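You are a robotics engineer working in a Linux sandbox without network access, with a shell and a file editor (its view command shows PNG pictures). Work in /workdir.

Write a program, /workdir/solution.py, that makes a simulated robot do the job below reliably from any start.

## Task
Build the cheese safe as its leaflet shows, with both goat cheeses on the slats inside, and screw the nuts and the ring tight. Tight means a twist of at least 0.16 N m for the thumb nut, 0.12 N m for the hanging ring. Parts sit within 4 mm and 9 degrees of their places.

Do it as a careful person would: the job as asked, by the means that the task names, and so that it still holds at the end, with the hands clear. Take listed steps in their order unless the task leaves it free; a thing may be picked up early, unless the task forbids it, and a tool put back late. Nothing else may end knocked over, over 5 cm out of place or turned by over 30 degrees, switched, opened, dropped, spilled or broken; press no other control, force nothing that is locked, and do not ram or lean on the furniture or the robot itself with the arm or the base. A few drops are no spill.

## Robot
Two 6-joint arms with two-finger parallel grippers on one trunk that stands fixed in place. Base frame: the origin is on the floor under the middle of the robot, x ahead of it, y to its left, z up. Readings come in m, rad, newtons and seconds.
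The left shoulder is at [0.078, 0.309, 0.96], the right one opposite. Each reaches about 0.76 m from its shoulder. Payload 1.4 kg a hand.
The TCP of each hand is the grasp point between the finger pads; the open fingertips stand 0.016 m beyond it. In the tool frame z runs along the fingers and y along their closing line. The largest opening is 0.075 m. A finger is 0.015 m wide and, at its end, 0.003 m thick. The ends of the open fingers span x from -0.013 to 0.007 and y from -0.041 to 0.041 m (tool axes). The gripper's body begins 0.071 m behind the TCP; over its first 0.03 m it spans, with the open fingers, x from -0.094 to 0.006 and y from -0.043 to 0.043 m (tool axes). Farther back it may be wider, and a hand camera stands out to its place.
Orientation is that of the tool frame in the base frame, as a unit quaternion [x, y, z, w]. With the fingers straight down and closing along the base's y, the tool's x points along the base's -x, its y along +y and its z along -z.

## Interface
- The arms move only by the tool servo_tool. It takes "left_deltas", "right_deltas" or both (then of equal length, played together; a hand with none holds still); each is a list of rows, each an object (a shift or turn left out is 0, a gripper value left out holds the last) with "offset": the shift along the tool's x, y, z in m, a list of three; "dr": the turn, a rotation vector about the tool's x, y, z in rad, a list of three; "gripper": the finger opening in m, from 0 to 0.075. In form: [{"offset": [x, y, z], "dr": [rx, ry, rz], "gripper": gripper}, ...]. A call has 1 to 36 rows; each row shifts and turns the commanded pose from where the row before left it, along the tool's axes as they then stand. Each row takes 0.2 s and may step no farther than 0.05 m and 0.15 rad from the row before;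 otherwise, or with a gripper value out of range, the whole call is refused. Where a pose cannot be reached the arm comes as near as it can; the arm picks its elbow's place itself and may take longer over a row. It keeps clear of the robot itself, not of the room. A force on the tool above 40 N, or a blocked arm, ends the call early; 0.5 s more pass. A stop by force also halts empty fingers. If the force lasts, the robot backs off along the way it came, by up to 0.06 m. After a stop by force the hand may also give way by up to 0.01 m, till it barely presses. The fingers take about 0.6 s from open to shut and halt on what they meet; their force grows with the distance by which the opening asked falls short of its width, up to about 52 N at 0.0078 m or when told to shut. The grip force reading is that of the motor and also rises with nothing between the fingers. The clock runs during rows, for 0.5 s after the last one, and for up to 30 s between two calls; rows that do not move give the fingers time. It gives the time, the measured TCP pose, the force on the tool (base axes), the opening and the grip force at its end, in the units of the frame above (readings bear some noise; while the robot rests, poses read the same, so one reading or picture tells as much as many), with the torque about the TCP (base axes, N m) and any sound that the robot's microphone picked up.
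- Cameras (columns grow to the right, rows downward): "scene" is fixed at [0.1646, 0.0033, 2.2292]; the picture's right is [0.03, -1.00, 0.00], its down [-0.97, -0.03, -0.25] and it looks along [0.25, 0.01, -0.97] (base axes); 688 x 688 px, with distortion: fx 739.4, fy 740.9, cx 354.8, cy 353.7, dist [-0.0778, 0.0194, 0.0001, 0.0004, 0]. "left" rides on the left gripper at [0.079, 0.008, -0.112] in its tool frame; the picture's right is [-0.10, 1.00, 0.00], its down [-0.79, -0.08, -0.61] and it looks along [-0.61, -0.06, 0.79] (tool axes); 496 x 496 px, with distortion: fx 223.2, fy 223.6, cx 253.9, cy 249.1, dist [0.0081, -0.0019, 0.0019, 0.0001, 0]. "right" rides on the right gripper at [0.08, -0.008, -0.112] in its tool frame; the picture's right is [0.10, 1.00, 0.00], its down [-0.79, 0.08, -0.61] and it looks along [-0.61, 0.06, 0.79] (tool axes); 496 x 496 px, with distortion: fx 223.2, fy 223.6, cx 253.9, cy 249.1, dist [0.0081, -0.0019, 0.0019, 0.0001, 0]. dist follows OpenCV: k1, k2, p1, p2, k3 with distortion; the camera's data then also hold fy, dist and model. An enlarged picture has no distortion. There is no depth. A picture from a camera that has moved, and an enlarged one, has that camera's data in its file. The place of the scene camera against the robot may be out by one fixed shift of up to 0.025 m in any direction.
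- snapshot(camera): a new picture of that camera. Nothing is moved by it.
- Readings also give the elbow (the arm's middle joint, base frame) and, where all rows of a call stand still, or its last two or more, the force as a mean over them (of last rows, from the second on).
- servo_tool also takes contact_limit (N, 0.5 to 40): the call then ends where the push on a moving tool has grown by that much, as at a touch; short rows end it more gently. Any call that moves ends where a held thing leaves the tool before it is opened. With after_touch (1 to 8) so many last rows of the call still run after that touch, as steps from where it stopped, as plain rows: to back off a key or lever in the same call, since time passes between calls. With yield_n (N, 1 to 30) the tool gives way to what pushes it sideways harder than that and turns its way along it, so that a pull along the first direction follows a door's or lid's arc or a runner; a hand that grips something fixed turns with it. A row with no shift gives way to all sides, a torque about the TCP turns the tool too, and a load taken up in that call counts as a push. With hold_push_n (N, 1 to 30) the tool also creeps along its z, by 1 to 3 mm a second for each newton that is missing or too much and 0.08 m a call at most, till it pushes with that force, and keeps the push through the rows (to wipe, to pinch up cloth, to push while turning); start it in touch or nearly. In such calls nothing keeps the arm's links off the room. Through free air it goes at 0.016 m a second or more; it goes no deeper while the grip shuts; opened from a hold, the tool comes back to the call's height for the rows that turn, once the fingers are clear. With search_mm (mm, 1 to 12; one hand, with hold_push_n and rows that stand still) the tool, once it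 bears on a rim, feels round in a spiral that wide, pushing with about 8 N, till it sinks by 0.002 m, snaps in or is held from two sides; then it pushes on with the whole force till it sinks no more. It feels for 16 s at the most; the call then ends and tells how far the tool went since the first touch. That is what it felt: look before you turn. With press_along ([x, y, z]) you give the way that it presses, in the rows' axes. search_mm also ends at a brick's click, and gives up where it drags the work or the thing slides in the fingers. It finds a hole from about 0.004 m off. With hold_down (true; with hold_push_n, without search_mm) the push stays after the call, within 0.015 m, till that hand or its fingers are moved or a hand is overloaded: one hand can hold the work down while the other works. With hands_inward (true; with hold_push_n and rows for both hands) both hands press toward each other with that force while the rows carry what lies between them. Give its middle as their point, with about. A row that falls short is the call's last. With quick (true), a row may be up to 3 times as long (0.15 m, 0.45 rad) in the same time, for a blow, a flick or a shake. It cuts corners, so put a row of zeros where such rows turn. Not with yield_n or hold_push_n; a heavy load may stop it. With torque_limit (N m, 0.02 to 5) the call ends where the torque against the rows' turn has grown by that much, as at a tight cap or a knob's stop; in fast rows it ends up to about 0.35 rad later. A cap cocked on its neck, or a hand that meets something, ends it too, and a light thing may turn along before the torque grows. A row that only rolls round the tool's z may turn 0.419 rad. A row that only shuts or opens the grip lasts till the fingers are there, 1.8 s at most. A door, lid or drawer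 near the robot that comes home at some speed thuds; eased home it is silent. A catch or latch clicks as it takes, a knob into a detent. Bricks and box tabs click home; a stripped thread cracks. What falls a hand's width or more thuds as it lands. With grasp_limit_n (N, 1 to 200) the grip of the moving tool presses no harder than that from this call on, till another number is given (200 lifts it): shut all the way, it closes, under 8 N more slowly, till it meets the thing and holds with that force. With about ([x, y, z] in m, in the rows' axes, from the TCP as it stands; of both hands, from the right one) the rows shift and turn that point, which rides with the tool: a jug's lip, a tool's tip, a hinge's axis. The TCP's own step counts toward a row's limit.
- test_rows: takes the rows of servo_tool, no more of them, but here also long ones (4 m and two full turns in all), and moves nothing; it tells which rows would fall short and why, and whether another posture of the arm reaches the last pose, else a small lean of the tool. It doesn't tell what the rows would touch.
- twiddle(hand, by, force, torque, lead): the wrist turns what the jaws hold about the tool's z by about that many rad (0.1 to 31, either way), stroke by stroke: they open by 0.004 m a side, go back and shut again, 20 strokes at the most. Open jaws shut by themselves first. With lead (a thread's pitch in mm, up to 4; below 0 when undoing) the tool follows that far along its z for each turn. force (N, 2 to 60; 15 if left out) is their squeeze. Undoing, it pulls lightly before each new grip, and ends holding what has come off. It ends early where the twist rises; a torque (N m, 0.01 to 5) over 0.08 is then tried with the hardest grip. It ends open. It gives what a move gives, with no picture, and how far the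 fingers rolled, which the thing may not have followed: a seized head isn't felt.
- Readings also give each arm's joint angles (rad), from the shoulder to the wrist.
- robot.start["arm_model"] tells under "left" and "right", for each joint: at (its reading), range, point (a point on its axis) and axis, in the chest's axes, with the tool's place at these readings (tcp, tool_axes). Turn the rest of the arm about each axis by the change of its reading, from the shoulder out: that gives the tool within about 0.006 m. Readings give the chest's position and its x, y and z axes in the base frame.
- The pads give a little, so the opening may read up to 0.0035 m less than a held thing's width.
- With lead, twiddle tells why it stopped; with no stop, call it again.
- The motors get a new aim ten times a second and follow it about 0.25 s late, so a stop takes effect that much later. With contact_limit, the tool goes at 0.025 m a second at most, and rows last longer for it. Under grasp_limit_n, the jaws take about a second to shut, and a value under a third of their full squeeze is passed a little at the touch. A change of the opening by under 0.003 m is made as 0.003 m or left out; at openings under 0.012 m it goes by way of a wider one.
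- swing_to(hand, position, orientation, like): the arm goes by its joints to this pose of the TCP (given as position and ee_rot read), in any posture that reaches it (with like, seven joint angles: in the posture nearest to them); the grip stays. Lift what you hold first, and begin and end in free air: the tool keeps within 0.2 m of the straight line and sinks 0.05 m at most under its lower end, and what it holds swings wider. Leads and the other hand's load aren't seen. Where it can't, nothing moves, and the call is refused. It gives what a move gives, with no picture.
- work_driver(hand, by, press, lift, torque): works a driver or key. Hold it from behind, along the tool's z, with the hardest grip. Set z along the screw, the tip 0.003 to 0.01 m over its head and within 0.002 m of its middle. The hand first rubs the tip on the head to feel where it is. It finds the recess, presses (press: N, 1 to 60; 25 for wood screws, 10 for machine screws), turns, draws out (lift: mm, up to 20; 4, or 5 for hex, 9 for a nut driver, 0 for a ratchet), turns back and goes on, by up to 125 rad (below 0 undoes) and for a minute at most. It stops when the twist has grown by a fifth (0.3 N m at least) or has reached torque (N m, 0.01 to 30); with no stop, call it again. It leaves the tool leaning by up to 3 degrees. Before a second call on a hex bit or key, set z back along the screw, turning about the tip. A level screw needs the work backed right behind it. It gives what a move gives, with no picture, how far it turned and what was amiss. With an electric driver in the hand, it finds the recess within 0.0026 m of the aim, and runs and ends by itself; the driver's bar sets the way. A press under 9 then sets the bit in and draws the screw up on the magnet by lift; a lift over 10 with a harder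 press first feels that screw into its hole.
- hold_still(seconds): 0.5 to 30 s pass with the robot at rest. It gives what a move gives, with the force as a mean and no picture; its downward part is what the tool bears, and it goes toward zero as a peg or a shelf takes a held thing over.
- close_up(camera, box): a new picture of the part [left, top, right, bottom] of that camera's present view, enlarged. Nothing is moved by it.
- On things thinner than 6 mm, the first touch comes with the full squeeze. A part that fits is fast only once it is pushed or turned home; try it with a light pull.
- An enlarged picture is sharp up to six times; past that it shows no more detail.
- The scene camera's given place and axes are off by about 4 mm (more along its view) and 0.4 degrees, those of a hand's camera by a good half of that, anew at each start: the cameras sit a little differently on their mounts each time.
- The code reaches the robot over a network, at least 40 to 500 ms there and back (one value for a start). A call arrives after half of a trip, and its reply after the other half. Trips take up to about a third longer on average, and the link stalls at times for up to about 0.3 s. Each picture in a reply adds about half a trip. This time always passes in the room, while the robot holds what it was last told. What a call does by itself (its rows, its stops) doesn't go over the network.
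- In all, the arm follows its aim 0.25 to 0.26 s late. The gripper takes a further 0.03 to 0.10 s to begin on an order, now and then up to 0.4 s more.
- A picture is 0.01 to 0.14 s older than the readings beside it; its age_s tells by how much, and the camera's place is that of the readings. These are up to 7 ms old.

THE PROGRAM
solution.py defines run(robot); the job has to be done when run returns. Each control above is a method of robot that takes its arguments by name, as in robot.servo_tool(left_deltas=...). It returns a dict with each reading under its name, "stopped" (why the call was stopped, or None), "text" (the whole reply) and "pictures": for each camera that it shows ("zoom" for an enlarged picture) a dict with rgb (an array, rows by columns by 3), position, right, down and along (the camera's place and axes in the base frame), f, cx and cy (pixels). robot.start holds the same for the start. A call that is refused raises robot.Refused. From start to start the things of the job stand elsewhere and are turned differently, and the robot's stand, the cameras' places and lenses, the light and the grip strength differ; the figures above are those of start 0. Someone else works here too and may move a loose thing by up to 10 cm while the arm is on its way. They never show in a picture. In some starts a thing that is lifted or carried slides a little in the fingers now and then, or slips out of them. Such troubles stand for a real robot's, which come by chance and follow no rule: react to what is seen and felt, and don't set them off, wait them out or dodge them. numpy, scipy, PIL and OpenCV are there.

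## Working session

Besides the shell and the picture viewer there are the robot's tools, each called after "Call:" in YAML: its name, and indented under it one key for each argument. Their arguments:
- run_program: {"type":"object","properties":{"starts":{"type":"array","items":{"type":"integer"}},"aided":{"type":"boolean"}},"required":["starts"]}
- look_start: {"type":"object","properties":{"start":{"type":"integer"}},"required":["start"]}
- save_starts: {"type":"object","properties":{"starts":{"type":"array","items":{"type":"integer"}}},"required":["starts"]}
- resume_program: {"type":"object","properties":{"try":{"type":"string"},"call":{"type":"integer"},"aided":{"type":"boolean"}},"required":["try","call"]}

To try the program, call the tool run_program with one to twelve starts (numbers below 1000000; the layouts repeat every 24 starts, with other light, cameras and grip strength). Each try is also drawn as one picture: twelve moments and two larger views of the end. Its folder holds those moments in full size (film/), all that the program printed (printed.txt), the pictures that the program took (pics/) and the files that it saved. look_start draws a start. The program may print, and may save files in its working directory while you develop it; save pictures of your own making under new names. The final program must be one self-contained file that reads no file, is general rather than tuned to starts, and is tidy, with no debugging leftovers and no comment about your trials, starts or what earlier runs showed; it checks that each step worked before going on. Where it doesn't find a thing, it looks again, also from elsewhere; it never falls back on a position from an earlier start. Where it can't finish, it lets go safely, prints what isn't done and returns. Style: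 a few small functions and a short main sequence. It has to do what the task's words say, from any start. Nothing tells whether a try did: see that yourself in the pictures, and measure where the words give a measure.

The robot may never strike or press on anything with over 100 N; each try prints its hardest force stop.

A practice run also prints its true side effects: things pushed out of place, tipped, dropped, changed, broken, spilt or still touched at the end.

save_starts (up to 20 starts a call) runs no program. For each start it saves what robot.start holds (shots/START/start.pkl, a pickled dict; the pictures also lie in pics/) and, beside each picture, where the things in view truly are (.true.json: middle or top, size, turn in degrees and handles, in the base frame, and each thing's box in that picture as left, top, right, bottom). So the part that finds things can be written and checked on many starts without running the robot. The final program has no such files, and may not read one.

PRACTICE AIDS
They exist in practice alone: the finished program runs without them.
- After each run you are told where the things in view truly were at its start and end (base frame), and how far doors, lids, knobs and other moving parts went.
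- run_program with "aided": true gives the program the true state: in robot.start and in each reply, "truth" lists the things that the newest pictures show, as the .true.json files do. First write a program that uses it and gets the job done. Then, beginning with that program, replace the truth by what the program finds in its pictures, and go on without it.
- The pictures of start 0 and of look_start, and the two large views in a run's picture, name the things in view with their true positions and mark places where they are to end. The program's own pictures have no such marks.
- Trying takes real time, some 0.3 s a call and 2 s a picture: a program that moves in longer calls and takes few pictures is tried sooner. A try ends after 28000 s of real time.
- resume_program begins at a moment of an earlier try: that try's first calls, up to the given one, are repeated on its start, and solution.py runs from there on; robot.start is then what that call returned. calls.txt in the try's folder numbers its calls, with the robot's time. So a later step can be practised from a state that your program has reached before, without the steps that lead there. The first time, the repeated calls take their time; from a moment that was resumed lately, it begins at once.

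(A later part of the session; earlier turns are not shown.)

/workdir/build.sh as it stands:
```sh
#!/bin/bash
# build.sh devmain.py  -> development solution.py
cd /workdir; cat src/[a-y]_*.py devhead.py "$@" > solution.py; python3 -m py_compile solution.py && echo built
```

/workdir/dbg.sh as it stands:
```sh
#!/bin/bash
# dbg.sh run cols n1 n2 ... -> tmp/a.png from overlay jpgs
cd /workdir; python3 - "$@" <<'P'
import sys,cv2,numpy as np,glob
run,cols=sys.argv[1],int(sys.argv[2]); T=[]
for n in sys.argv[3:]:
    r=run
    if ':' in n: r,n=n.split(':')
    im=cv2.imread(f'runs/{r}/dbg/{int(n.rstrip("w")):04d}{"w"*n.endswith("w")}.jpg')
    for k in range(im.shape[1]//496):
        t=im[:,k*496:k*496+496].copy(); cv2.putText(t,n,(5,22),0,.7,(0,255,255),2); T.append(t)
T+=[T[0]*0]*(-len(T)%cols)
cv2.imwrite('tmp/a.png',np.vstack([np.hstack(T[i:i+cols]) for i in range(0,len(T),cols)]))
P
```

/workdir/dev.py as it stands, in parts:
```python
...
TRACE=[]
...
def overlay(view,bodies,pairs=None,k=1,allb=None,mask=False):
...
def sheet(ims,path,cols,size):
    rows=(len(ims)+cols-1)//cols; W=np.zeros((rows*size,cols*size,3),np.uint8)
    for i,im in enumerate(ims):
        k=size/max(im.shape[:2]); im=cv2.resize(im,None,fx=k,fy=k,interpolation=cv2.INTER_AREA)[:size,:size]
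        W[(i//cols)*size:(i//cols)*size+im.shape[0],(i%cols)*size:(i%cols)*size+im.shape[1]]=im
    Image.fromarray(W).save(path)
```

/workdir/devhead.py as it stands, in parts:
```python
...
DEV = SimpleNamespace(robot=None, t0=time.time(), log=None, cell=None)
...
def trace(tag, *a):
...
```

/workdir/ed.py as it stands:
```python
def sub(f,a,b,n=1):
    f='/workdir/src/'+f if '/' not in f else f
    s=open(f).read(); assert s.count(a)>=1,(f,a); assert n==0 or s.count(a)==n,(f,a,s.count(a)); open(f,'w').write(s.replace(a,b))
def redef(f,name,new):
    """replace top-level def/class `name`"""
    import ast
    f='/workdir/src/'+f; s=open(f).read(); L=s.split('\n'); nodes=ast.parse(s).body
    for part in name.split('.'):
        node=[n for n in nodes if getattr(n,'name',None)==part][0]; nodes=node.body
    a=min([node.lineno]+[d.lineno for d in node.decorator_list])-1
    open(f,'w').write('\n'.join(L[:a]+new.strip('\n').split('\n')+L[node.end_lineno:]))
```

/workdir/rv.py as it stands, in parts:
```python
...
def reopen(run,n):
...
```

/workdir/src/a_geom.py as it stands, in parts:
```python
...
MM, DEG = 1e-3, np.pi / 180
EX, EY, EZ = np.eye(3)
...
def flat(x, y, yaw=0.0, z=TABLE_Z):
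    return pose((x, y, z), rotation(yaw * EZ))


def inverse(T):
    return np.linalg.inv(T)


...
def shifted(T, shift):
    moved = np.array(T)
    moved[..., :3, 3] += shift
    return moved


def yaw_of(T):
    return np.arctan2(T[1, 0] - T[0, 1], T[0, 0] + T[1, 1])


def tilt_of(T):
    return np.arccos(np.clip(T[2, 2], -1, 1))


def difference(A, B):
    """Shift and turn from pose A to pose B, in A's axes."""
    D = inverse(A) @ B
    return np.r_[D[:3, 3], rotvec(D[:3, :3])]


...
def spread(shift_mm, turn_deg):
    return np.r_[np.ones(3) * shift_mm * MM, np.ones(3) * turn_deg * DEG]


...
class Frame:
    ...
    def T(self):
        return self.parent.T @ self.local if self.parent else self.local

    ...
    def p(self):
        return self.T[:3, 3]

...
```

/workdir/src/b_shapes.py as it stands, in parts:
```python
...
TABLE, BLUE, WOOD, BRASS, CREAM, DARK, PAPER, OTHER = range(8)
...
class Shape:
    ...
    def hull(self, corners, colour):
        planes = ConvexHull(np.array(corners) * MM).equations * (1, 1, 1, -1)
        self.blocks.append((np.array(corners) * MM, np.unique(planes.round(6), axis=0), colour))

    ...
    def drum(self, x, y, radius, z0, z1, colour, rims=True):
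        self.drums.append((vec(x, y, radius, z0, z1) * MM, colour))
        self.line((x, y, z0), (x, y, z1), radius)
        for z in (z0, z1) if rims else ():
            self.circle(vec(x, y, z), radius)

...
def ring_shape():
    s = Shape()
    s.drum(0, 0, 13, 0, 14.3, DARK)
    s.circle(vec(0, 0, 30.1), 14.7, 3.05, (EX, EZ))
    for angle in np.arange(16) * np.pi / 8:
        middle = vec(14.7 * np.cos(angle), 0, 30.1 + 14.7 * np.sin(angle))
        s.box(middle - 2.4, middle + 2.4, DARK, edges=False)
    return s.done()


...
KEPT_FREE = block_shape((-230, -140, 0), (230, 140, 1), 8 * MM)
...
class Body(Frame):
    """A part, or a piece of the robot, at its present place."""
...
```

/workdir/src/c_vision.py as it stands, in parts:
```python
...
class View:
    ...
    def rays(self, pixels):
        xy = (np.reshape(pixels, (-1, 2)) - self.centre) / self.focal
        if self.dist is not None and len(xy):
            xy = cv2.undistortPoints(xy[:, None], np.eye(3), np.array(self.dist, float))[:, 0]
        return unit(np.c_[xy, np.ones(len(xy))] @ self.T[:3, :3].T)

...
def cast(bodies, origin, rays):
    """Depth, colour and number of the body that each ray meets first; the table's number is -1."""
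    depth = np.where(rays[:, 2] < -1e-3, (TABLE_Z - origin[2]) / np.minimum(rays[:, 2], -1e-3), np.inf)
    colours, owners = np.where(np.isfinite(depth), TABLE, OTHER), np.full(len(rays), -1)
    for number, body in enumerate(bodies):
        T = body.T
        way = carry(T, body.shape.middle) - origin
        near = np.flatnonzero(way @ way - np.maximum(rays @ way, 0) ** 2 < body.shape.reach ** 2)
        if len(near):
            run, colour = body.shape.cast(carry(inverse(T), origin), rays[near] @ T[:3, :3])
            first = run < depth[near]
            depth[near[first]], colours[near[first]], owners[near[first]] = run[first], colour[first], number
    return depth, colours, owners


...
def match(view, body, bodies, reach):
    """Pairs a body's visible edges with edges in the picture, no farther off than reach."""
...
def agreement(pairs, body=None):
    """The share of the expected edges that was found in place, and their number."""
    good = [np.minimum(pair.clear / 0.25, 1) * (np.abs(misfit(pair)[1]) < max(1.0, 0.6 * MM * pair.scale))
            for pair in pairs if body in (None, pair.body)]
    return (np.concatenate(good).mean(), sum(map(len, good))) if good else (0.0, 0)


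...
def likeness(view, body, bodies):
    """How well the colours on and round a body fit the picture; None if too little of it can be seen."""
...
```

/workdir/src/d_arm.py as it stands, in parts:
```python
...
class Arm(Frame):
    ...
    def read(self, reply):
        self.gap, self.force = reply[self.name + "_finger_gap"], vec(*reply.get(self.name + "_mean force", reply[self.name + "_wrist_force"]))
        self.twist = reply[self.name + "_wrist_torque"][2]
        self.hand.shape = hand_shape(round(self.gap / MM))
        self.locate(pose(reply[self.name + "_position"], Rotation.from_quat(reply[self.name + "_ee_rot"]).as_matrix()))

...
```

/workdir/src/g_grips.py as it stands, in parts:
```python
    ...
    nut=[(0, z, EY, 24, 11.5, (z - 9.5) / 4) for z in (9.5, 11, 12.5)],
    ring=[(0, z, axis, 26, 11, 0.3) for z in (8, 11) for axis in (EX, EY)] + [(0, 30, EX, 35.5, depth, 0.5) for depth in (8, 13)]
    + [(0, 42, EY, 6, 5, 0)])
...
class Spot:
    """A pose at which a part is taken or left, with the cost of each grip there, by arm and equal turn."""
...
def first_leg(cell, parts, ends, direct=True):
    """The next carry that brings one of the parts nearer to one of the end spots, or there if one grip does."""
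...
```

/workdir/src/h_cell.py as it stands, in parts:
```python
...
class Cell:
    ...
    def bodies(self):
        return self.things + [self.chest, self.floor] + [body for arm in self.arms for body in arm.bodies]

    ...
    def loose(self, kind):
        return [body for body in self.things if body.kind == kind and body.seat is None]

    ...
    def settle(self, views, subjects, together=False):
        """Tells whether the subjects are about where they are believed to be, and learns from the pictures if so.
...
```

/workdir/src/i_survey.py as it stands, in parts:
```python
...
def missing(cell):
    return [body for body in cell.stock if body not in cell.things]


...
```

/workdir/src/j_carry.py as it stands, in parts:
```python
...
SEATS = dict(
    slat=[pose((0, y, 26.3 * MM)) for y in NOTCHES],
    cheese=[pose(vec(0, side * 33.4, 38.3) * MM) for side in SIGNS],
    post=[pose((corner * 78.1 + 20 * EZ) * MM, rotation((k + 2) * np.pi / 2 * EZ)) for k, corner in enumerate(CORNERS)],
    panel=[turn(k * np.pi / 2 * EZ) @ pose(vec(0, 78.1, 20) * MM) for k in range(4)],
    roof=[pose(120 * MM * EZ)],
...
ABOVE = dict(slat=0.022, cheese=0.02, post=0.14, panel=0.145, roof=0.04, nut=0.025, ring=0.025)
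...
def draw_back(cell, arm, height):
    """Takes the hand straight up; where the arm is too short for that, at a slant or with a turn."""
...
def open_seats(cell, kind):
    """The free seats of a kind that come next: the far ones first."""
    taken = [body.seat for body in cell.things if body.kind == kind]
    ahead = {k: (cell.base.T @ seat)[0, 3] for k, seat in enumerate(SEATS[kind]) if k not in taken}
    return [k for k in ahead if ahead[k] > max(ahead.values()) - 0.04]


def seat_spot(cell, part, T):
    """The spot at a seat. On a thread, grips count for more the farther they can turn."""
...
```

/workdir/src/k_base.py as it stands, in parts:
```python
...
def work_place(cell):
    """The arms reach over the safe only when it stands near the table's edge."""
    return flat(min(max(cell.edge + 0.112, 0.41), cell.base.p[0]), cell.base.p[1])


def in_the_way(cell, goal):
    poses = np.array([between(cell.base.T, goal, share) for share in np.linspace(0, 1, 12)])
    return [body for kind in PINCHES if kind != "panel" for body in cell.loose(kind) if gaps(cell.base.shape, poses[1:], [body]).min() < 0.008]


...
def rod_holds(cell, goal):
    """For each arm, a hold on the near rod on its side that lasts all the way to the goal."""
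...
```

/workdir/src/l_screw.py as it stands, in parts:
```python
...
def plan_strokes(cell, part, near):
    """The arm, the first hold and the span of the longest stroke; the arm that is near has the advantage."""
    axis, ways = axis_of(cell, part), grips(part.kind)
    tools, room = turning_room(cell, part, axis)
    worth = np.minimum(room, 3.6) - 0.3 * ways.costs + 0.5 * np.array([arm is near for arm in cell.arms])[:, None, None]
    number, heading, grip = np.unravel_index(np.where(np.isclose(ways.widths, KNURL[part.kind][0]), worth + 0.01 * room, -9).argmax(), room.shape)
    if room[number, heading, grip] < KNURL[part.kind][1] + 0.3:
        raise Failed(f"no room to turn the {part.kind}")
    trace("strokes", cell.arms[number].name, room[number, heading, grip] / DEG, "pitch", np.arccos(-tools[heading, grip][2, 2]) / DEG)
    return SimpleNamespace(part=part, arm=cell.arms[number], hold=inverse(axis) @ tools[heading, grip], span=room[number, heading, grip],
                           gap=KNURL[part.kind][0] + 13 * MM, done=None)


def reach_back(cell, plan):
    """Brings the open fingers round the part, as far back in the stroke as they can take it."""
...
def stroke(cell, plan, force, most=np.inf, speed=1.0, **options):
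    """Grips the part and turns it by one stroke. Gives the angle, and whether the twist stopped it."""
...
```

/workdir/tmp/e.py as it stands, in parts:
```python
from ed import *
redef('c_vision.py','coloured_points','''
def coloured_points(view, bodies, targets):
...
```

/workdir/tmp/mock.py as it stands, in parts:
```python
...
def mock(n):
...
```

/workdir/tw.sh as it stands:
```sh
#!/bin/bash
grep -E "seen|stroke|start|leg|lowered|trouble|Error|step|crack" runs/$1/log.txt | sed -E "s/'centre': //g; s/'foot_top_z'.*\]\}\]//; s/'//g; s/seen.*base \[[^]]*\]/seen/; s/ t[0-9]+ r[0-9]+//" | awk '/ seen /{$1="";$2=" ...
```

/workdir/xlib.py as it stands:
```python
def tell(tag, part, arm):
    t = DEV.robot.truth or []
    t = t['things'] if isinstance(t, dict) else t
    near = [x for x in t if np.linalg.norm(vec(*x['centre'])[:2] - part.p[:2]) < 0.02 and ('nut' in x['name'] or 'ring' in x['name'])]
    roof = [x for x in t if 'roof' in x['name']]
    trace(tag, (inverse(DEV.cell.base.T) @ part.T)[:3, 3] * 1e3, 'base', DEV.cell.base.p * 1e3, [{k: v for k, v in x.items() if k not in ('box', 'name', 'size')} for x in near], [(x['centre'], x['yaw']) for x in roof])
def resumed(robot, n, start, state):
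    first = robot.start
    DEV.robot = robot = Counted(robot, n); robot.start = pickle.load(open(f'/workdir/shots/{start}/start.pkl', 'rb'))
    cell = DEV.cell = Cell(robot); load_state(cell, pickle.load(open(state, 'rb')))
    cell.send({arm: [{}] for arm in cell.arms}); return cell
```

```bash
cd /workdir; ./dbg.sh 019_start8 4 1120 1130 1132 1134 1136 1140w 1141w
```

```text
(no output)
```

View /workdir/tmp/a.png

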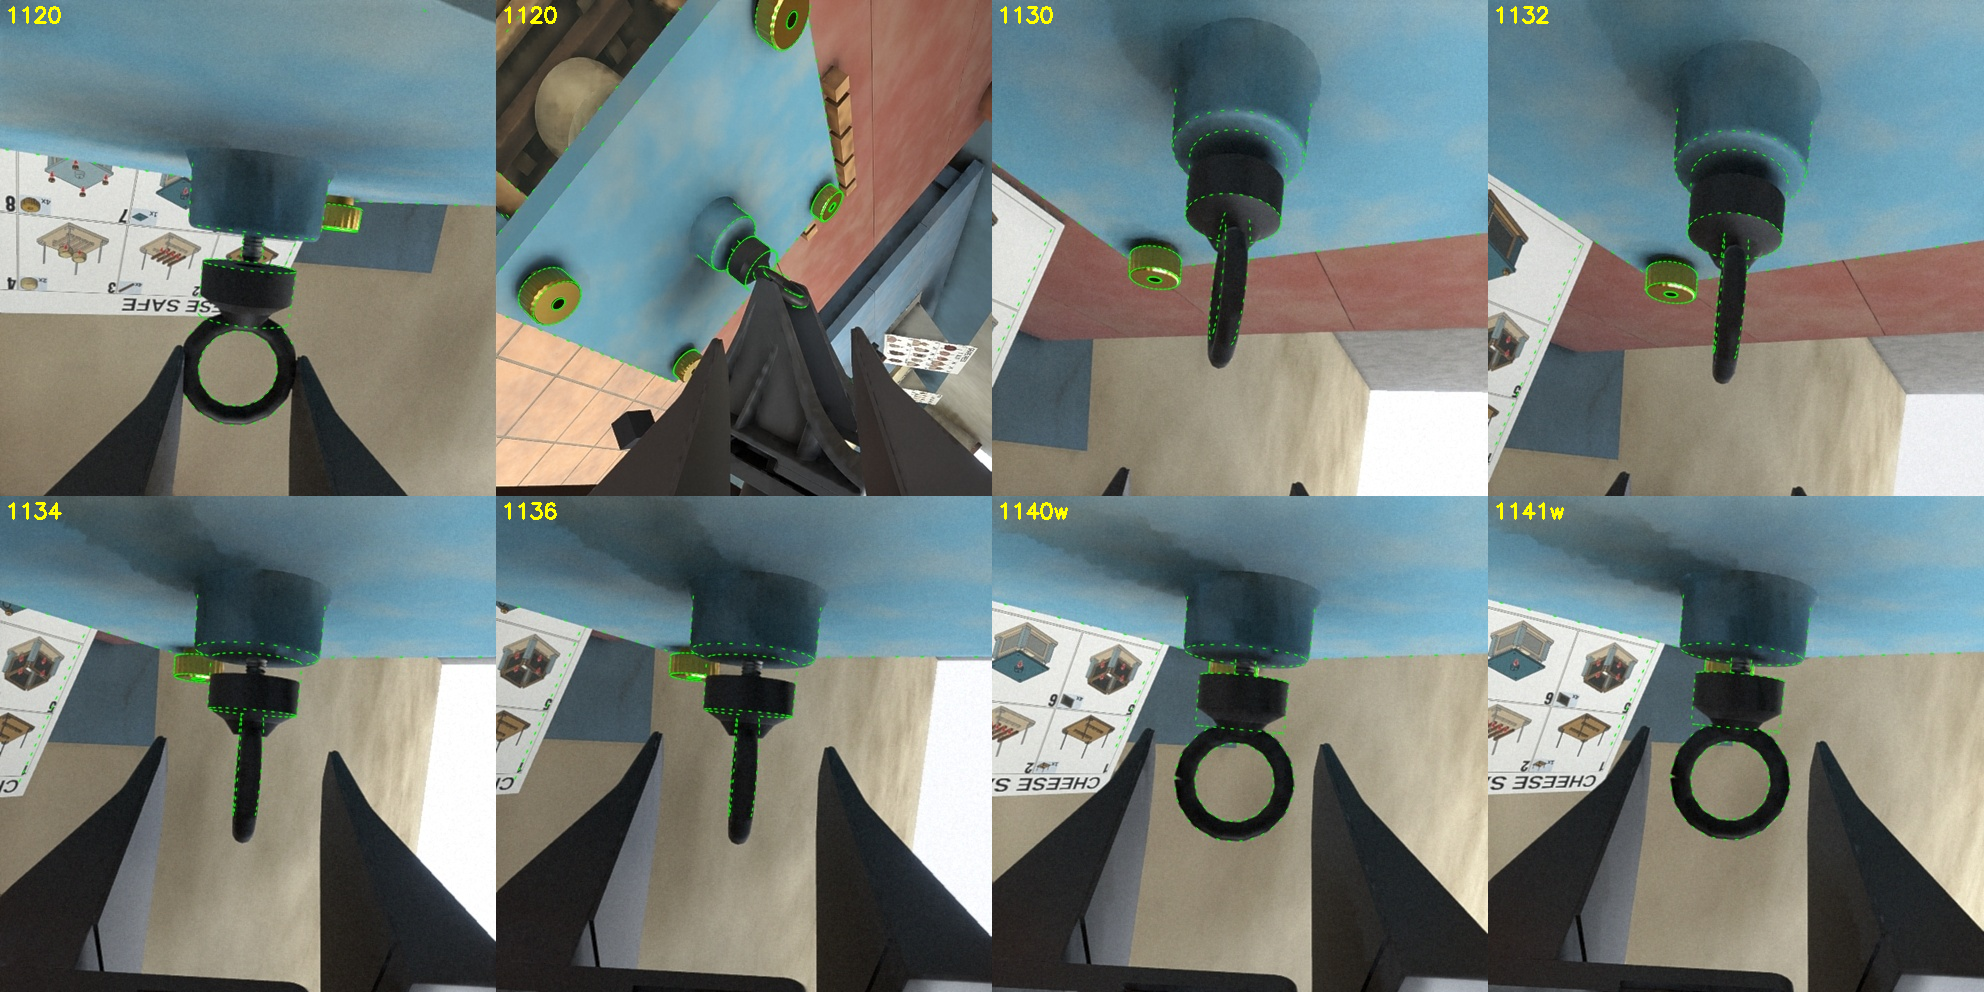

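```bash
cd /workdir; export OMP_NUM_THREADS=1 OPENBLAS_NUM_THREADS=1; python3 - <<'P'
from ed import *
sub('b_shapes.py','''    s.drum(0, 0, 13, 0, 14.3, DARK)
''','''    s.drum(0, 0, 13, 0, 9.5, DARK)
    s.hull([(r * np.cos(a), r * np.sin(a), z) for r, z in ((13, 9.5), (6, 14.6)) for a in np.arange(8) * np.pi / 4], DARK)
''')
sub('g_grips.py','for z in (8, 11) for axis','for z in (5, 7.5) for axis')
sub('c_vision.py','''    colours, owners = np.where(np.isfinite(depth), TABLE, OTHER), np.full(len(rays), -1)
''','''    on_top = (np.abs(origin[:2] + rays[:, :2] * np.minimum(depth, 9)[:, None]) < (1.0, 0.8)).all(1)
    colours, owners = np.where(on_top & np.isfinite(depth), TABLE, OTHER), np.full(len(rays), -1)
''')
P
cat > tmp/t12.py <<'P'
exec(open('/workdir/rv.py').read())
ims=[]
for n in (1103,1111,1120,1130,1134,1140):
    cell,views,subs=reopen('019_start8',n); TRACE.clear()
    ok=cell.settle(views,subs); r=subs[0]
    pairs=[p for v in views if (p:=match(v,r,cell.bodies(),1.5*MM))]
    print(n,ok,[t[4] for t in TRACE if t[0]=='look'],agreement(pairs,r),[likeness(v,r,cell.bodies()) for v in views],(inverse(cell.base.T)@r.T)[:3,3]*1e3)
    ims.append(overlay(views[0],cell.things,allb=cell.bodies()))
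sheet(ims,'tmp/a.png',3,600)
P
python3 tmp/t12.py
```

```text
1103 True [[np.float64(1.7182395180663592)]] (np.float64(0.8972863135776057), 109) [np.float64(0.8164070628200122)] [ -79.4 -227.7   15.1]
1111 True [[np.float64(1.5566457255019843), None], [np.float64(1.5504243343797874), None]] (np.float64(0.8533995058204432), 170) [np.float64(0.65832940801383), np.float64(0.7231124332826577)] [ -4.1  -0.8 170.7]
1120 True [[np.float64(1.7157876572862434), None]] (np.float64(0.854356634583128), 171) [np.float64(0.6710638011255774), np.float64(0.8612784081584939)] [ -0.9  -0.6 158.4]
1130 True [[np.float64(1.648901405911606), None]] (np.float64(0.8315029793984472), 91) [np.float64(0.803631211580409)] [  0.6   0.  156. ]
1134 True [[np.float64(1.4917343833203163), None]] (np.float64(0.6460976924016807), 72) [np.float64(0.8250617108607956)] [  0.2  -0.6 151.7]
1140 True [[np.float64(1.1289847610103732), None]] (np.float64(0.3448218346096461), 95) [np.float64(0.7514961686244781)] [  0.4  -0.1 150.8]
```

View /workdir/tmp/a.png

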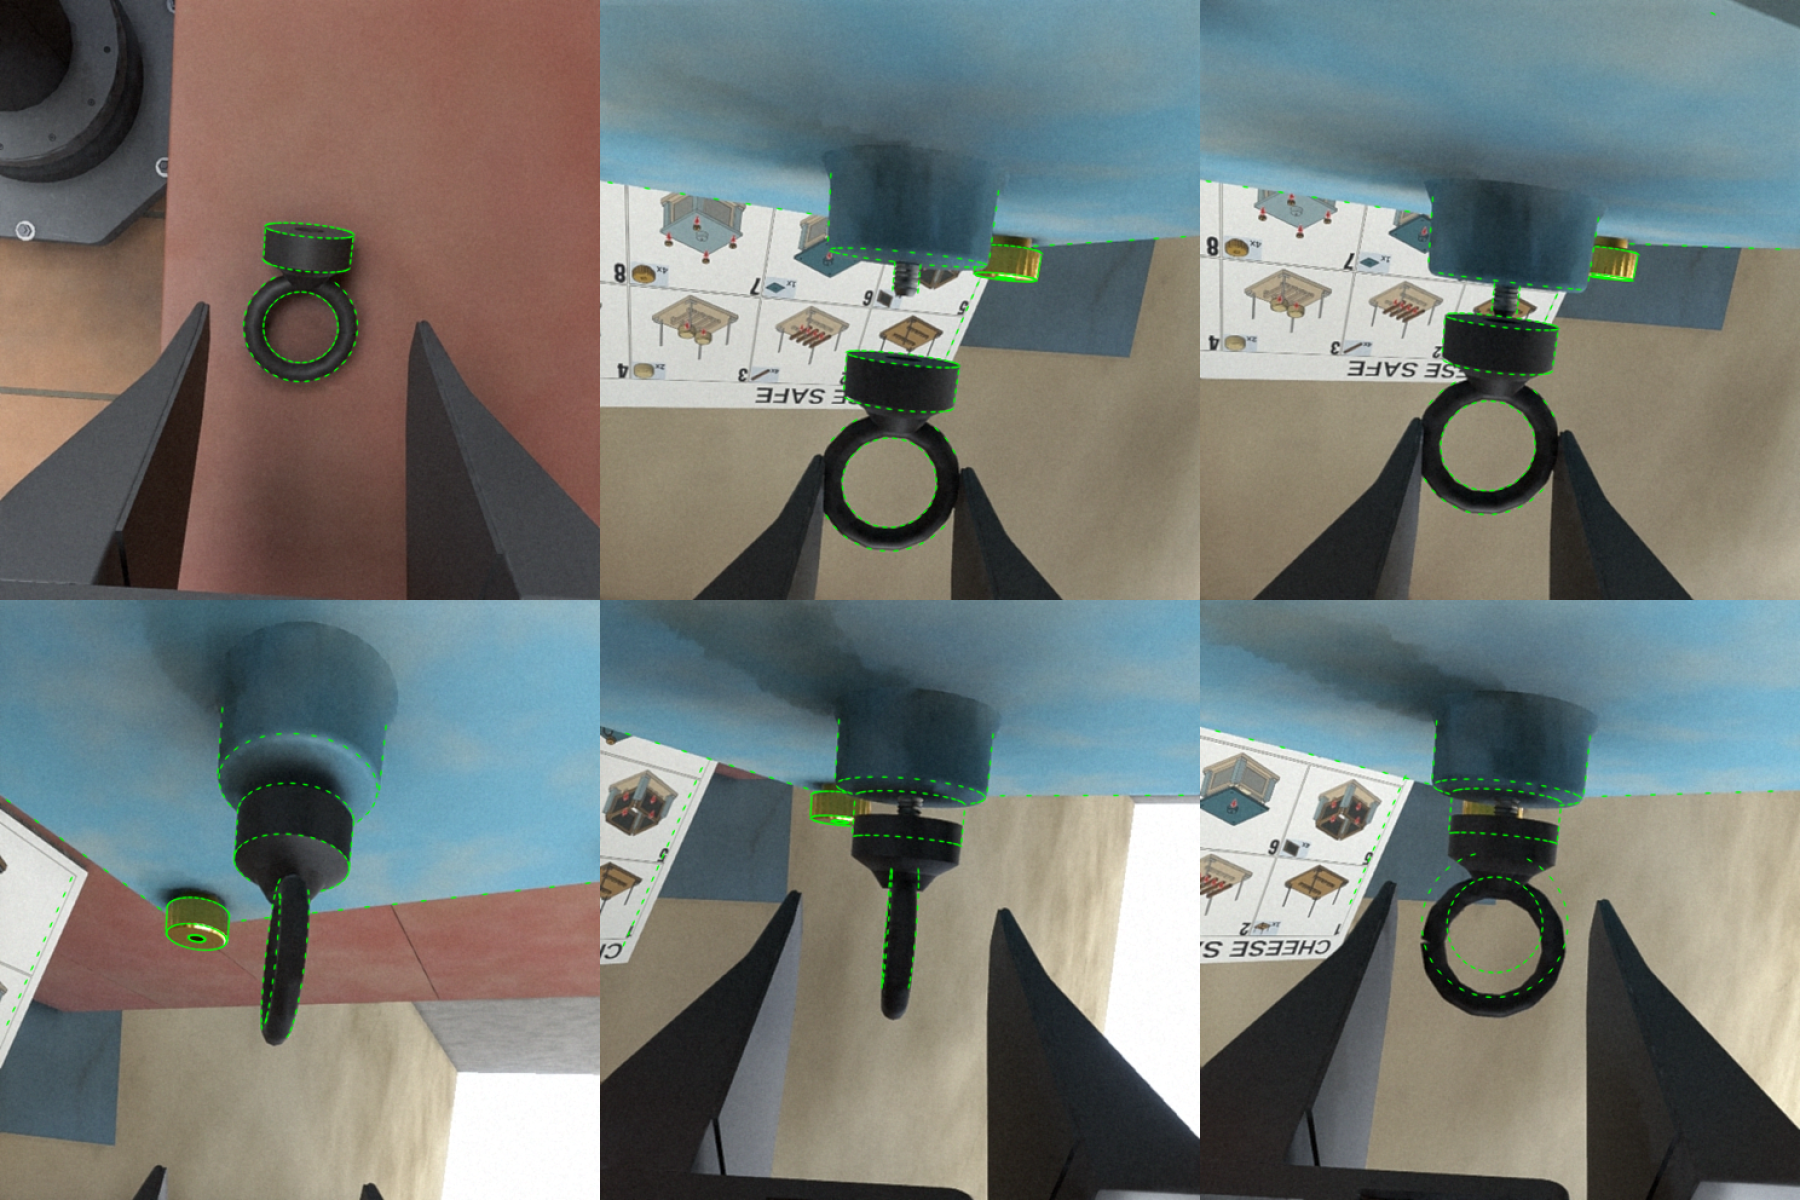

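```bash
cd /workdir; cat > m6.py <<'P'
def run(robot):
    cell = resumed(robot, 1128, 8, '/workdir/runs/019_start8/dbg/step1128.pkl'); robot = DEV.robot
    try:
        part = [b for b in cell.things if b.kind == 'ring'][0]; turned = 1.0
        plan = plan_strokes(cell, part, cell.arms[1]); stops = 0
        while turned < 7.5 * 2 * np.pi and stops < 1:
            late = turned > 4.6 * 2 * np.pi
            angle, stopped = stroke(cell, plan, 200 if late else 10, speed=0.6 if late else 1.0, torque_limit=0.3); tell('seen', part, plan.arm)
            turned += angle; stops += stopped and late; trace('turns', turned / 2 / np.pi); trace('step', cell, 'stroke')
        for limit in (0.3, 0.35, 0.4, 0.45, 0.5, 0.6):
            stroke(cell, plan, 200, 25 * DEG, 0.4, torque_limit=limit); trace('stroke limit', limit)
            reach_back(cell, plan); tell('seen', part, plan.arm)
        draw_back(cell, plan.arm, 0.04); trace('step', cell, 'ring')
    except Exception as e:
        trace('trouble', repr(e)); DEV.log.write(traceback.format_exc()); DEV.log.flush()
    trace('end')
P
./build.sh xlib.py m6.py
```

```text
built
```

Call:
resume_program:
  try: "019_start8"
  call: 1128
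  aided: true

```text
start 8: the program ran to its end; ended at 2661 s after 162 calls; force stops 0; side effects: none; picture: runs/020_start8/film.png
truly, at the start (base frame, m): grooved post middle [0.624, -0.188, 0.79], turned 175.0 degrees; gauze panel middle [0.62, -0.245, 0.793], turned 0.0 degrees; oak slat middle [0.357, 0.279, 0.746], turned 11.0 degrees; grooved post middle [0.5, -0.492, 0.79], turned 69.0 degrees; gauze panel middle [0.62, -0.295, 0.793], turned 0.0 degrees; oak slat middle [0.439, 0.467, 0.746], turned 97.0 degrees; grooved post middle [0.398, -0.162, 0.79], turned -144.0 degrees; gauze panel middle [0.62, -0.345, 0.793], turned 0.0 degrees; oak slat middle [0.502, 0.333, 0.746], turned -84.0 degrees; grooved post middle [0.387, -0.232, 0.79], turned 153.0 degrees; gauze panel middle [0.62, -0.395, 0.793], turned 0.0 degrees; oak slat middle [0.461, 0.392, 0.746], turned -111.0 degrees; small goat cheese middle [0.432, 0.229, 0.757], turned -156.0 degrees; small goat cheese middle [0.405, 0.028, 0.757], turned -111.0 degrees; cheese safe roof middle [0.592, 0.2, 0.758], turned -85.0 degrees; thumb nut middle [0.351, 0.184, 0.747], turned 164.0 degrees
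truly, at the end (base frame, m): grooved post middle [0.359, 0.028, 0.81], turned -88.0 degrees; grooved post middle [0.514, 0.031, 0.81], turned -179.0 degrees; cheese safe roof middle [0.438, -0.047, 0.878], turned -89.0 degrees; thumb nut middle [0.358, 0.029, 0.879], turned -94.0 degrees; thumb nut middle [0.516, -0.125, 0.879], turned -40.0 degrees; thumb nut middle [0.36, -0.127, 0.879], turned -100.0 degrees; thumb nut middle [0.514, 0.031, 0.879], turned -29.0 degrees; hanging ring middle [0.437, -0.047, 0.915], turned 172.0 degrees; cheese safe floor middle [0.437, -0.048, 0.81], turned -89.0 degrees; cheese safe leaflet middle [0.841, 0.023, 0.873], turned -91.0 degrees
1290 t2661 r656 end
```

```bash
cd /workdir; ./tw.sh 020_start8 | grep -v step; grep " look " runs/020_start8/log.txt | awk '{printf "%s ",$7}'; tail -n 5 runs/020_start8/log.txt | cut -c1-200
```

```text
1129 strokes right 150 pitch 60
1138 stroke ring 10 102 twist 0.03 height 156   [{[0.437, -0.047, 0.92], yaw: -43.0, tilt: 0, [([0.437, -0.047, 0.878], -88.0)]
1142 stroke ring 10 90.1 twist 0.06 height 156   [{[0.436, -0.047, 0.92], yaw: -132.0, tilt: 0, [([0.437, -0.047, 0.878], -88.0)]
1146 stroke ring 10 89.9 twist 0.06 height 155   [{[0.436, -0.046, 0.919], yaw: 138.0, tilt: 0, [([0.437, -0.047, 0.878], -88.0)]
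1150 stroke ring 10 91.5 twist 0.07 height 155   [{[0.437, -0.046, 0.919], yaw: 46.0, tilt: 0, [([0.437, -0.047, 0.878], -88.0)]
1156 stroke ring 10 89.5 twist 0.06 height 155   [{[0.437, -0.047, 0.919], yaw: -43.0, tilt: 0, [([0.437, -0.047, 0.878], -88.0)]
1160 stroke ring 10 89.8 twist 0.02 height 155   [{[0.436, -0.047, 0.919], yaw: -133.0, tilt: 0, [([0.437, -0.047, 0.878], -88.0)]
1164 stroke ring 10 90.3 twist 0.03 height 155   [{[0.436, -0.046, 0.918], yaw: 137.0, tilt: 0, [([0.437, -0.047, 0.878], -88.0)]
1168 stroke ring 10 90.7 twist 0.06 height 154   [{[0.437, -0.046, 0.918], yaw: 46.0, tilt: 0, [([0.437, -0.047, 0.878], -88.0)]
1172 stroke ring 10 90 twist 0.07 height 154   [{[0.437, -0.047, 0.918], yaw: -43.0, tilt: 0, [([0.437, -0.047, 0.878], -88.0)]
1176 stroke ring 10 89.4 twist 0.04 height 154   [{[0.436, -0.047, 0.918], yaw: -133.0, tilt: 0, [([0.437, -0.047, 0.878], -88.0)]
1180 stroke ring 10 90.9 twist 0.05 height 154   [{[0.436, -0.046, 0.917], yaw: 137.0, tilt: 0, [([0.437, -0.047, 0.878], -88.0)]
1184 stroke ring 10 90 twist 0.02 height 153   [{[0.437, -0.046, 0.917], yaw: 47.0, tilt: 0, [([0.437, -0.047, 0.878], -88.0)]
1190 stroke ring 10 91.1 twist 0 height 153   [{[0.437, -0.047, 0.917], yaw: -43.0, tilt: 0, [([0.437, -0.047, 0.878], -88.0)]
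1194 stroke ring 10 89.2 twist 0.05 height 153   [{[0.436, -0.047, 0.917], yaw: -133.0, tilt: 0, [([0.437, -0.047, 0.878], -88.0)]
1198 stroke ring 10 90.4 twist 0.03 height 152   [{[0.436, -0.046, 0.916], yaw: 137.0, tilt: 0, [([0.437, -0.047, 0.878], -88.0)]
1202 stroke ring 10 90.6 twist 0.04 height 152   [{[0.437, -0.046, 0.916], yaw: 47.0, tilt: 0, [([0.437, -0.047, 0.878], -88.0)]
1206 stroke ring 10 90.1 twist 0.04 height 152   [{[0.437, -0.047, 0.916], yaw: -43.0, tilt: 0, [([0.437, -0.047, 0.878], -88.0)]
1210 stroke ring 10 90.2 twist 0.03 height 152   [{[0.436, -0.047, 0.916], yaw: -133.0, tilt: 0, [([0.437, -0.047, 0.878], -88.0)]
1216 stroke ring 200 90.8 twist 0.03 height 151   [{[0.436, -0.046, 0.915], yaw: 137.0, tilt: 0, [([0.437, -0.047, 0.878], -88.0)]
1220 stroke ring 200 89.6 twist 0.03 height 151   [{[0.437, -0.046, 0.915], yaw: 47.0, tilt: 0, [([0.437, -0.047, 0.878], -88.0)]
1224 stroke ring 200 90.3 twist 0.07 height 151   [{[0.437, -0.047, 0.915], yaw: -43.0, tilt: 0, [([0.437, -0.046, 0.878], -88.0)]
1228 stroke ring 200 90.2 twist -0.05 height 151   [{[0.436, -0.047, 0.915], yaw: -134.0, tilt: 0, [([0.437, -0.046, 0.878], -88.0)]
1235 stroke ring 200 90.7 twist 0.02 height 150   [{[0.436, -0.046, 0.914], yaw: 137.0, tilt: 0, [([0.437, -0.046, 0.878], -88.0)]
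1239 stroke ring 200 26.9 twist -0.13 height 150 stopped in row 8 (right hand):  [{[0.436, -0.046, 0.914], yaw: 111.0, tilt: 0, [([0.437, -0.047, 0.878], -88.0)]
1243 stroke ring 200 1.73 twist -0.18 height 151 stopped in row 3 (right hand):
1243 stroke limit 0.3  [{[0.436, -0.046, 0.914], yaw: 111.0, tilt: 0, [([0.436, -0.047, 0.878], -89.0)]
1249 stroke ring 200 2.71 twist -0.22 height 151 stopped in row 3 (right hand):
1249 stroke limit 0.35  [{[0.436, -0.046, 0.914], yaw: 111.0, tilt: 0, [([0.436, -0.047, 0.878], -89.0)]
1259 stroke ring 200 3.49 twist -0.15 height 150 stopped in row 3 (right hand):
1259 stroke limit 0.4  [{[0.436, -0.046, 0.914], yaw: 110.0, tilt: 0, [([0.436, -0.047, 0.878], -89.0)]
1270 stroke ring 200 2.16 twist 0 height 150 stopped in row 3 (right hand):
1270 stroke limit 0.45  [{[0.436, -0.046, 0.914], yaw: 109.0, tilt: 0, [([0.436, -0.046, 0.878], -90.0)]
1276 stroke ring 200 1.57 twist -0.2 height 150 stopped in row 3 (right hand):
1276 stroke limit 0.5  [{[0.436, -0.046, 0.914], yaw: 110.0, tilt: 0, [([0.436, -0.046, 0.878], -90.0)]
1284 stroke ring 200 25.2 twist 0.03 height 150 stopped in row 11 (right hand)
1284 stroke limit 0.6  [{[0.437, -0.047, 0.915], yaw: 172.0, tilt: 0, [([0.438, -0.047, 0.878], -89.0)]
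1.30 1.42 1.24 1.39 1.32 1.41 1.41 1.44 1.40 1.39 1.49 1.48 1.44 1.48 1.52 1.51 1.60 1.58 1.50 1.69 1.65 1.72 1.69 1.79 1.72 1.71 1.76 1.73 1.80 1.81 1.78 1.87 1.65 1.63 1.62 1.65 1.55 1.45 1.64 1.64 1.54 1.50 1.38 1.69 1.50 1.68 1.63 1.64 1.67 1.68 1.66 1.32 1.26 1.35 1289 t2659 r656 sent r3 F[3 0 0] g48.2 
1289 t2659 r656 seen [  1.    0.7 150.4] base [446.3 -46.6 739.8] [{'centre': [0.437, -0.047, 0.915], 'yaw': 172.0, 'tilt': 0, 'foot_top_z': [0.89, 0.939]}] [([0.438, -0.047, 0.878], -89.0)]
1290 t2661 r656 sent r5 F[-1  0 -2] g48.2 
1290 t2661 r656 step ring
1290 t2661 r656 end 
```

```bash
cd /workdir
cat tmp/mock.py; ls tmp/lay*.pkl | wc -l; cat tmp/t9.py; cat tmp/t2.py
```

```text
exec(open('/workdir/dev.py').read())
def mock(n):
    cell=Cell(SimpleNamespace(start=pickle.load(open(f'/workdir/shots/{n}/start.pkl','rb'))))
    L=pickle.load(open(f'/workdir/tmp/lay{n}.pkl','rb')); off=L[-1][1]*MM*(1,1,0); cell.floor.local=flat(L[-2][1]-off[0],0)
    for k,T in L[:-2]:
        b=next(b for b in cell.stock if b.kind==k and b not in cell.things); b.local=shifted(T,-off); cell.things.append(b)
    cell.unpack_rack(); cell.floor.local=flat(cell.base.p[0]-.25,0)
    for a in cell.arms: a.read_q=a.park; a.terms=a.error_terms(a.park); a.nudge(0)
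    return cell
24
exec(open('tmp/survey.py').read().split("if __name__")[0])
for n in map(int,sys.argv[1:]):
    rb,cell,parts,v,dt=survey(n)
    tb=[t for t in truth_bodies(json.load(open(f'shots/{n}/pics/000_scene.true.json'))['things']) if t.kind=='post']
    ps=[b for b in cell.things if b.kind=='post']; out=[]
    for t in tb:
        b=min(ps,key=lambda b:np.linalg.norm(b.p-t.p)); out.append('%d(%.2f)'%(round(wrap(yaw_of(b.T)-yaw_of(t.T))/DEG),b.grooves[:2].sum()-max(b.grooves[1:3].sum(),b.grooves[[0,3]].sum())))
    print(n,'%.0fs'%dt,'missing',[b.kind for b in parts if b not in cell.things],*out,' '.join(f'{a[1][:2]}{int(a[2]*100)}' for a in TRACE if a[0]=='confirm' and a[2]<1.25),flush=True)
exec(open('tmp/survey.py').read().split("if __name__")[0])
for n in map(int,sys.argv[1:]):
    rb,cell,parts,v,dt=survey(n)
    tb=truth_bodies(json.load(open(f'shots/{n}/pics/000_scene.true.json'))['things'])
    d=np.array([min([b.p-t.p for b in cell.things if b.kind==t.kind] or [np.ones(3)],key=np.linalg.norm) for t in tb if t.kind!='panel'])*1e3
    m=np.median(d,0)
    print(n,'%.0fs'%dt,rb.n,'off',m.round(0),'worst %.0f'%np.abs(d-m).max(),'missing',[b.kind for b in parts if b not in cell.things],' '.join(f'{a[1][:2]}{int(b[2]*100)}/{int(a[2]*100)}' for a,b in zip(TRACE[::2],TRACE[1::2]) if a[2]<1.25),flush=True)
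    pickle.dump([(b.kind,b.T) for b in cell.things]+[('edge',cell.edge),('off',m)],open(f'tmp/lay{n}.pkl','wb'))
    Image.fromarray(overlay(v,cell.things,None,1,cell.bodies(),True)).save(f'tmp/lay{n}.png')
```

```bash
cd /workdir; export OMP_NUM_THREADS=1 OPENBLAS_NUM_THREADS=1; cat > tmp/plan.py <<'P'
exec(open('/workdir/tmp/mock.py').read())
def rr(p): return min(np.hypot(p[0]-.06,abs(p[1])-.3),9)
def play(n,stop=None):
    cell=mock(n); out=[]; t0=time.time()
    goal=work_place(cell); cell.kept_free=[Body("room", shifted(goal, 0.1 * EX), shape=KEPT_FREE)]
    out.append('base %.2f,%.2f->%.2f miss%s'%(*cell.base.p[:2],goal[0,3],[b.kind for b in missing(cell)]))
    if np.abs(difference(cell.base.T, goal) / spread(25, 10)).max() > 1:
        while parts:=in_the_way(cell,goal):
            for part in parts:
                leg=first_leg(cell,[part],[Spot(cell,part,goal@s,ABOVE[part.kind]) for s in SEATS[part.kind]],direct=False)
                if leg: part.local=flat(*leg.target[:2,3],yaw_of(leg.target)) if part.kind=='ring' and tilt_of(leg.target)<.6 else leg.target; out.append('aside:'+part.kind[0]); break
            else: out.append('STUCK aside '+parts[0].kind); cell.things.remove(parts[0])
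        try: rod_holds(cell,goal)
        except Failed: out.append('NOHOLD')
        cell.base.local=goal
    for kind in SEATS:
        if kind==stop: return cell
        s=''
        for _ in range(12):
            if not cell.loose(kind): break
            nums=open_seats(cell,kind)
            leg=first_leg(cell,cell.loose(kind),[seat_spot(cell,cell.loose(kind)[0],cell.base.T@SEATS[kind][k]) for k in nums])
            if leg is None:
                b=cell.loose(kind)[0]; s+=' [FAIL '+' '.join('%.2f,%.2f r%.2f'%(*b.p[:2],rr(b.p)) for b in cell.loose(kind))+'] '
                if stop=='fail': return cell
                b.local,b.seat=cell.base.T@SEATS[kind][nums[0]],nums[0]; continue
            leg.part.local=flat(*leg.target[:2,3],yaw_of(leg.target)) if kind=='ring' and leg.goal is None and tilt_of(leg.target)<.6 else leg.target
            s+='-' if leg.goal is None else '%d'%min(leg.cost,9) if leg.cost<10 else '!'
            if leg.goal is not None: leg.part.seat=nums[leg.goal]
        out.append(kind[:2]+':'+s)
    print(n,'%.0fs'%(time.time()-t0),*out,flush=True)
if __name__=='__main__':
    for n in map(int,sys.argv[1:]): play(n)
P
(python3 tmp/plan.py 0 1 2 3 4 5 6 7 8 9 10 11 > tmp/p1.txt 2>&1 &) ; python3 tmp/plan.py 12 13 14 15 16 17 18 19 20 21 22 23 > tmp/p2.txt 2>&1; sleep 20; cat tmp/p1.txt tmp/p2.txt
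```

```text
/workdir/src/g_grips.py:130: RuntimeWarning: invalid value encountered in arccos
  trace("leg", source.part.kind, cell.arms[number].name, len(chain) - 1, round(cost, 1), "pitch", *(round(np.arccos(-T[2, 2]) / DEG) for T in (here, there)))
Traceback (most recent call last):
  File "/workdir/tmp/plan.py", line 33, in <module>
    for n in map(int,sys.argv[1:]): play(n)
                                    ~~~~^^^
  File "/workdir/tmp/plan.py", line 22, in play
    leg=first_leg(cell,cell.loose(kind),[seat_spot(cell,cell.loose(kind)[0],cell.base.T@SEATS[kind][k]) for k in nums])
  File "/workdir/src/g_grips.py", line 130, in first_leg
    trace("leg", source.part.kind, cell.arms[number].name, len(chain) - 1, round(cost, 1), "pitch", *(round(np.arccos(-T[2, 2]) / DEG) for T in (here, there)))
    ~~~~~^^^^^^^^^^^^^^^^^^^^^^^^^^^^^^^^^^^^^^^^^^^^^^^^^^^^^^^^^^^^^^^^^^^^^^^^^^^^^^^^^^^^^^^^^^^^^^^^^^^^^^^^^^^^^^^^^^^^^^^^^^^^^^^^^^^^^^^^^^^^^^^^^^^^^^
  File "/workdir/src/g_grips.py", line 130, in <genexpr>
    trace("leg", source.part.kind, cell.arms[number].name, len(chain) - 1, round(cost, 1), "pitch", *(round(np.arccos(-T[2, 2]) / DEG) for T in (here, there)))
                                                                                                      ~~~~~^^^^^^^^^^^^^^^^^^^^^^^^^^^
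ValueError: cannot convert float NaN to integer
12 22s base 0.57,0.05->0.43 miss[] aside:c aside:n aside:n sl:4444 ch:34 po:3-33-3 pa:3333 ro:3 nu:664 [FAIL 0.70,0.08 r0.68]  ri:8
13 26s base 0.57,-0.05->0.43 miss[] aside:c aside:n aside:r sl:4445 ch:34 po:3-33-3 pa:3333 ro:3 nu:6645 ri:3
14 25s base 0.57,-0.10->0.43 miss[] aside:c aside:p aside:p sl:4456 ch:44 po:3333 pa:3333 ro:3 nu:5669 ri:-8
15 25s base 0.57,-0.15->0.43 miss[] aside:c aside:n aside:n aside:n aside:n sl:4558 ch:34 po:343-3 pa:4333 ro:3 nu:5645 ri:-3
16 24s base 0.57,-0.05->0.43 miss['post'] aside:p aside:n aside:r sl:4445 ch:44 po:333 pa:3333 ro:3 nu:6656 ri:3
17 27s base 0.57,-0.05->0.43 miss[] aside:c aside:n aside:n aside:n sl:4445 ch:34 po:343 [FAIL 0.72,-0.38 r0.67]  pa:3333 ro:3 nu:6645 ri:-8
18 26s base 0.57,-0.15->0.43 miss[] aside:c aside:p aside:n aside:n aside:n sl:455-5 ch:44 po:3333 pa:4333 ro:3 nu:5645 ri:-8
/workdir/src/g_grips.py:130: RuntimeWarning: invalid value encountered in arccos
  trace("leg", source.part.kind, cell.arms[number].name, len(chain) - 1, round(cost, 1), "pitch", *(round(np.arccos(-T[2, 2]) / DEG) for T in (here, there)))
Traceback (most recent call last):
  File "/workdir/tmp/plan.py", line 33, in <module>
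    for n in map(int,sys.argv[1:]): play(n)
                                    ~~~~^^^
  File "/workdir/tmp/plan.py", line 22, in play
    leg=first_leg(cell,cell.loose(kind),[seat_spot(cell,cell.loose(kind)[0],cell.base.T@SEATS[kind][k]) for k in nums])
  File "/workdir/src/g_grips.py", line 130, in first_leg
    trace("leg", source.part.kind, cell.arms[number].name, len(chain) - 1, round(cost, 1), "pitch", *(round(np.arccos(-T[2, 2]) / DEG) for T in (here, there)))
    ~~~~~^^^^^^^^^^^^^^^^^^^^^^^^^^^^^^^^^^^^^^^^^^^^^^^^^^^^^^^^^^^^^^^^^^^^^^^^^^^^^^^^^^^^^^^^^^^^^^^^^^^^^^^^^^^^^^^^^^^^^^^^^^^^^^^^^^^^^^^^^^^^^^^^^^^^^^
  File "/workdir/src/g_grips.py", line 130, in <genexpr>
    trace("leg", source.part.kind, cell.arms[number].name, len(chain) - 1, round(cost, 1), "pitch", *(round(np.arccos(-T[2, 2]) / DEG) for T in (here, there)))
                                                                                                      ~~~~~^^^^^^^^^^^^^^^^^^^^^^^^^^^
ValueError: cannot convert float NaN to integer
```

```bash
cd /workdir; export OMP_NUM_THREADS=1 OPENBLAS_NUM_THREADS=1; sed -i 's/np.arccos(-T\[2, 2\]) \/ DEG) for T in (here, there)/np.arccos(min(1, -T[2, 2])) \/ DEG) for T in (here, there)/' src/g_grips.py; sed -i 's/np.arccos(-tools\[heading, grip\]\[2, 2\])/np.arccos(min(1, -tools[heading, grip][2, 2]))/' src/l_screw.py
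python3 tmp/plan.py 0 1 2 3 4 5 6 7 8 > tmp/p1.txt 2>&1 & python3 tmp/plan.py 9 10 11 19 20 21 22 23 > tmp/p2.txt 2>&1; wait; cat tmp/p1.txt tmp/p2.txt
```

```text
0 21s base 0.62,-0.05->0.48 miss[] aside:c aside:r sl:4456 ch:34 po:3-43 [FAIL 0.80,-0.42 r0.75]  pa:5333 ro:3 nu:6746 ri:8
1 21s base 0.42,-0.20->0.41 miss['post', 'post', 'post', 'nut', 'nut'] sl:556--5 ch:33 po:-3 pa:5333 ro:3 nu:66 ri:-3
2 19s base 0.62,-0.00->0.48 miss[] aside:c aside:p aside:n sl:4445 ch:44 po:4-33-3 pa:6333 ro:3 nu:6646 ri:8
3 25s base 0.57,-0.10->0.43 miss[] aside:c aside:n sl:4456 ch:34 po:353-3 pa:3333 ro:3 nu:5645 ri:-3
4 27s base 0.57,-0.05->0.43 miss[] aside:c aside:n aside:n sl:4445 ch:34 po:343-3 pa:3333 ro:3 nu:6645 ri:-3
5 25s base 0.62,-0.10->0.48 miss[] aside:c aside:p aside:n sl:4556 ch:34 po:3-435 pa:6333 ro:3 nu:6745 ri:-8
6 23s base 0.62,-0.10->0.48 miss[] aside:c aside:c sl:455-5 ch:34 po:3--333 pa:6333 ro:3 nu:6745 ri:-3
7 25s base 0.57,-0.15->0.43 miss[] aside:c aside:p aside:p aside:n sl:445-6 ch:34 po:333 [FAIL 0.69,-0.56 r0.68]  pa:4333 ro:3 nu:5644 ri:-3
8 24s base 0.57,-0.05->0.43 miss[] aside:c aside:p sl:4445 ch:34 po:3-333 pa:3333 ro:3 nu:6656 ri:4
9 19s base 0.57,-0.10->0.43 miss['nut'] aside:n sl:4456 ch:44 po:3333 pa:3333 ro:3 nu:56 [FAIL 0.77,-0.11 r0.74]  ri:8
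10 27s base 0.57,-0.10->0.43 miss[] aside:c aside:p aside:n aside:n sl:4456 ch:34 po:3436 pa:3333 ro:3 nu:5644 ri:-8
11 20s base 0.57,-0.00->0.43 miss[] aside:c aside:n sl:4444 ch:34 po:37-3-3 pa:3333 ro:3 nu:6646 ri:8
19 21s base 0.62,-0.00->0.48 miss[] aside:c aside:p aside:n aside:n aside:r sl:445-4 ch:44 po:4537 pa:5333 ro:3 nu:6646 ri:4
20 25s base 0.57,-0.15->0.43 miss[] aside:c aside:n aside:n sl:456-5 ch:44 po:343-3 pa:4333 ro:3 nu:5644 ri:-3
21 26s base 0.57,-0.05->0.43 miss[] aside:n sl:4445 ch:44 po:3-3 [FAIL 0.72,-0.14 r0.68 0.75,-0.07 r0.72]  [FAIL 0.75,-0.07 r0.72]  pa:3333 ro:3 nu:6646 ri:8
22 27s base 0.57,-0.15->0.43 miss[] aside:p aside:n sl:556-5 ch:34 po:3433 pa:4333 ro:3 nu:5656 ri:-8
23 24s base 0.42,-0.20->0.41 miss[] sl:457 [FAIL 0.28,-0.07 r0.32]  ch:44 po:3334 pa:5333 ro:3 nu:564 [FAIL 0.17,-0.05 r0.27]  ri:-9
```

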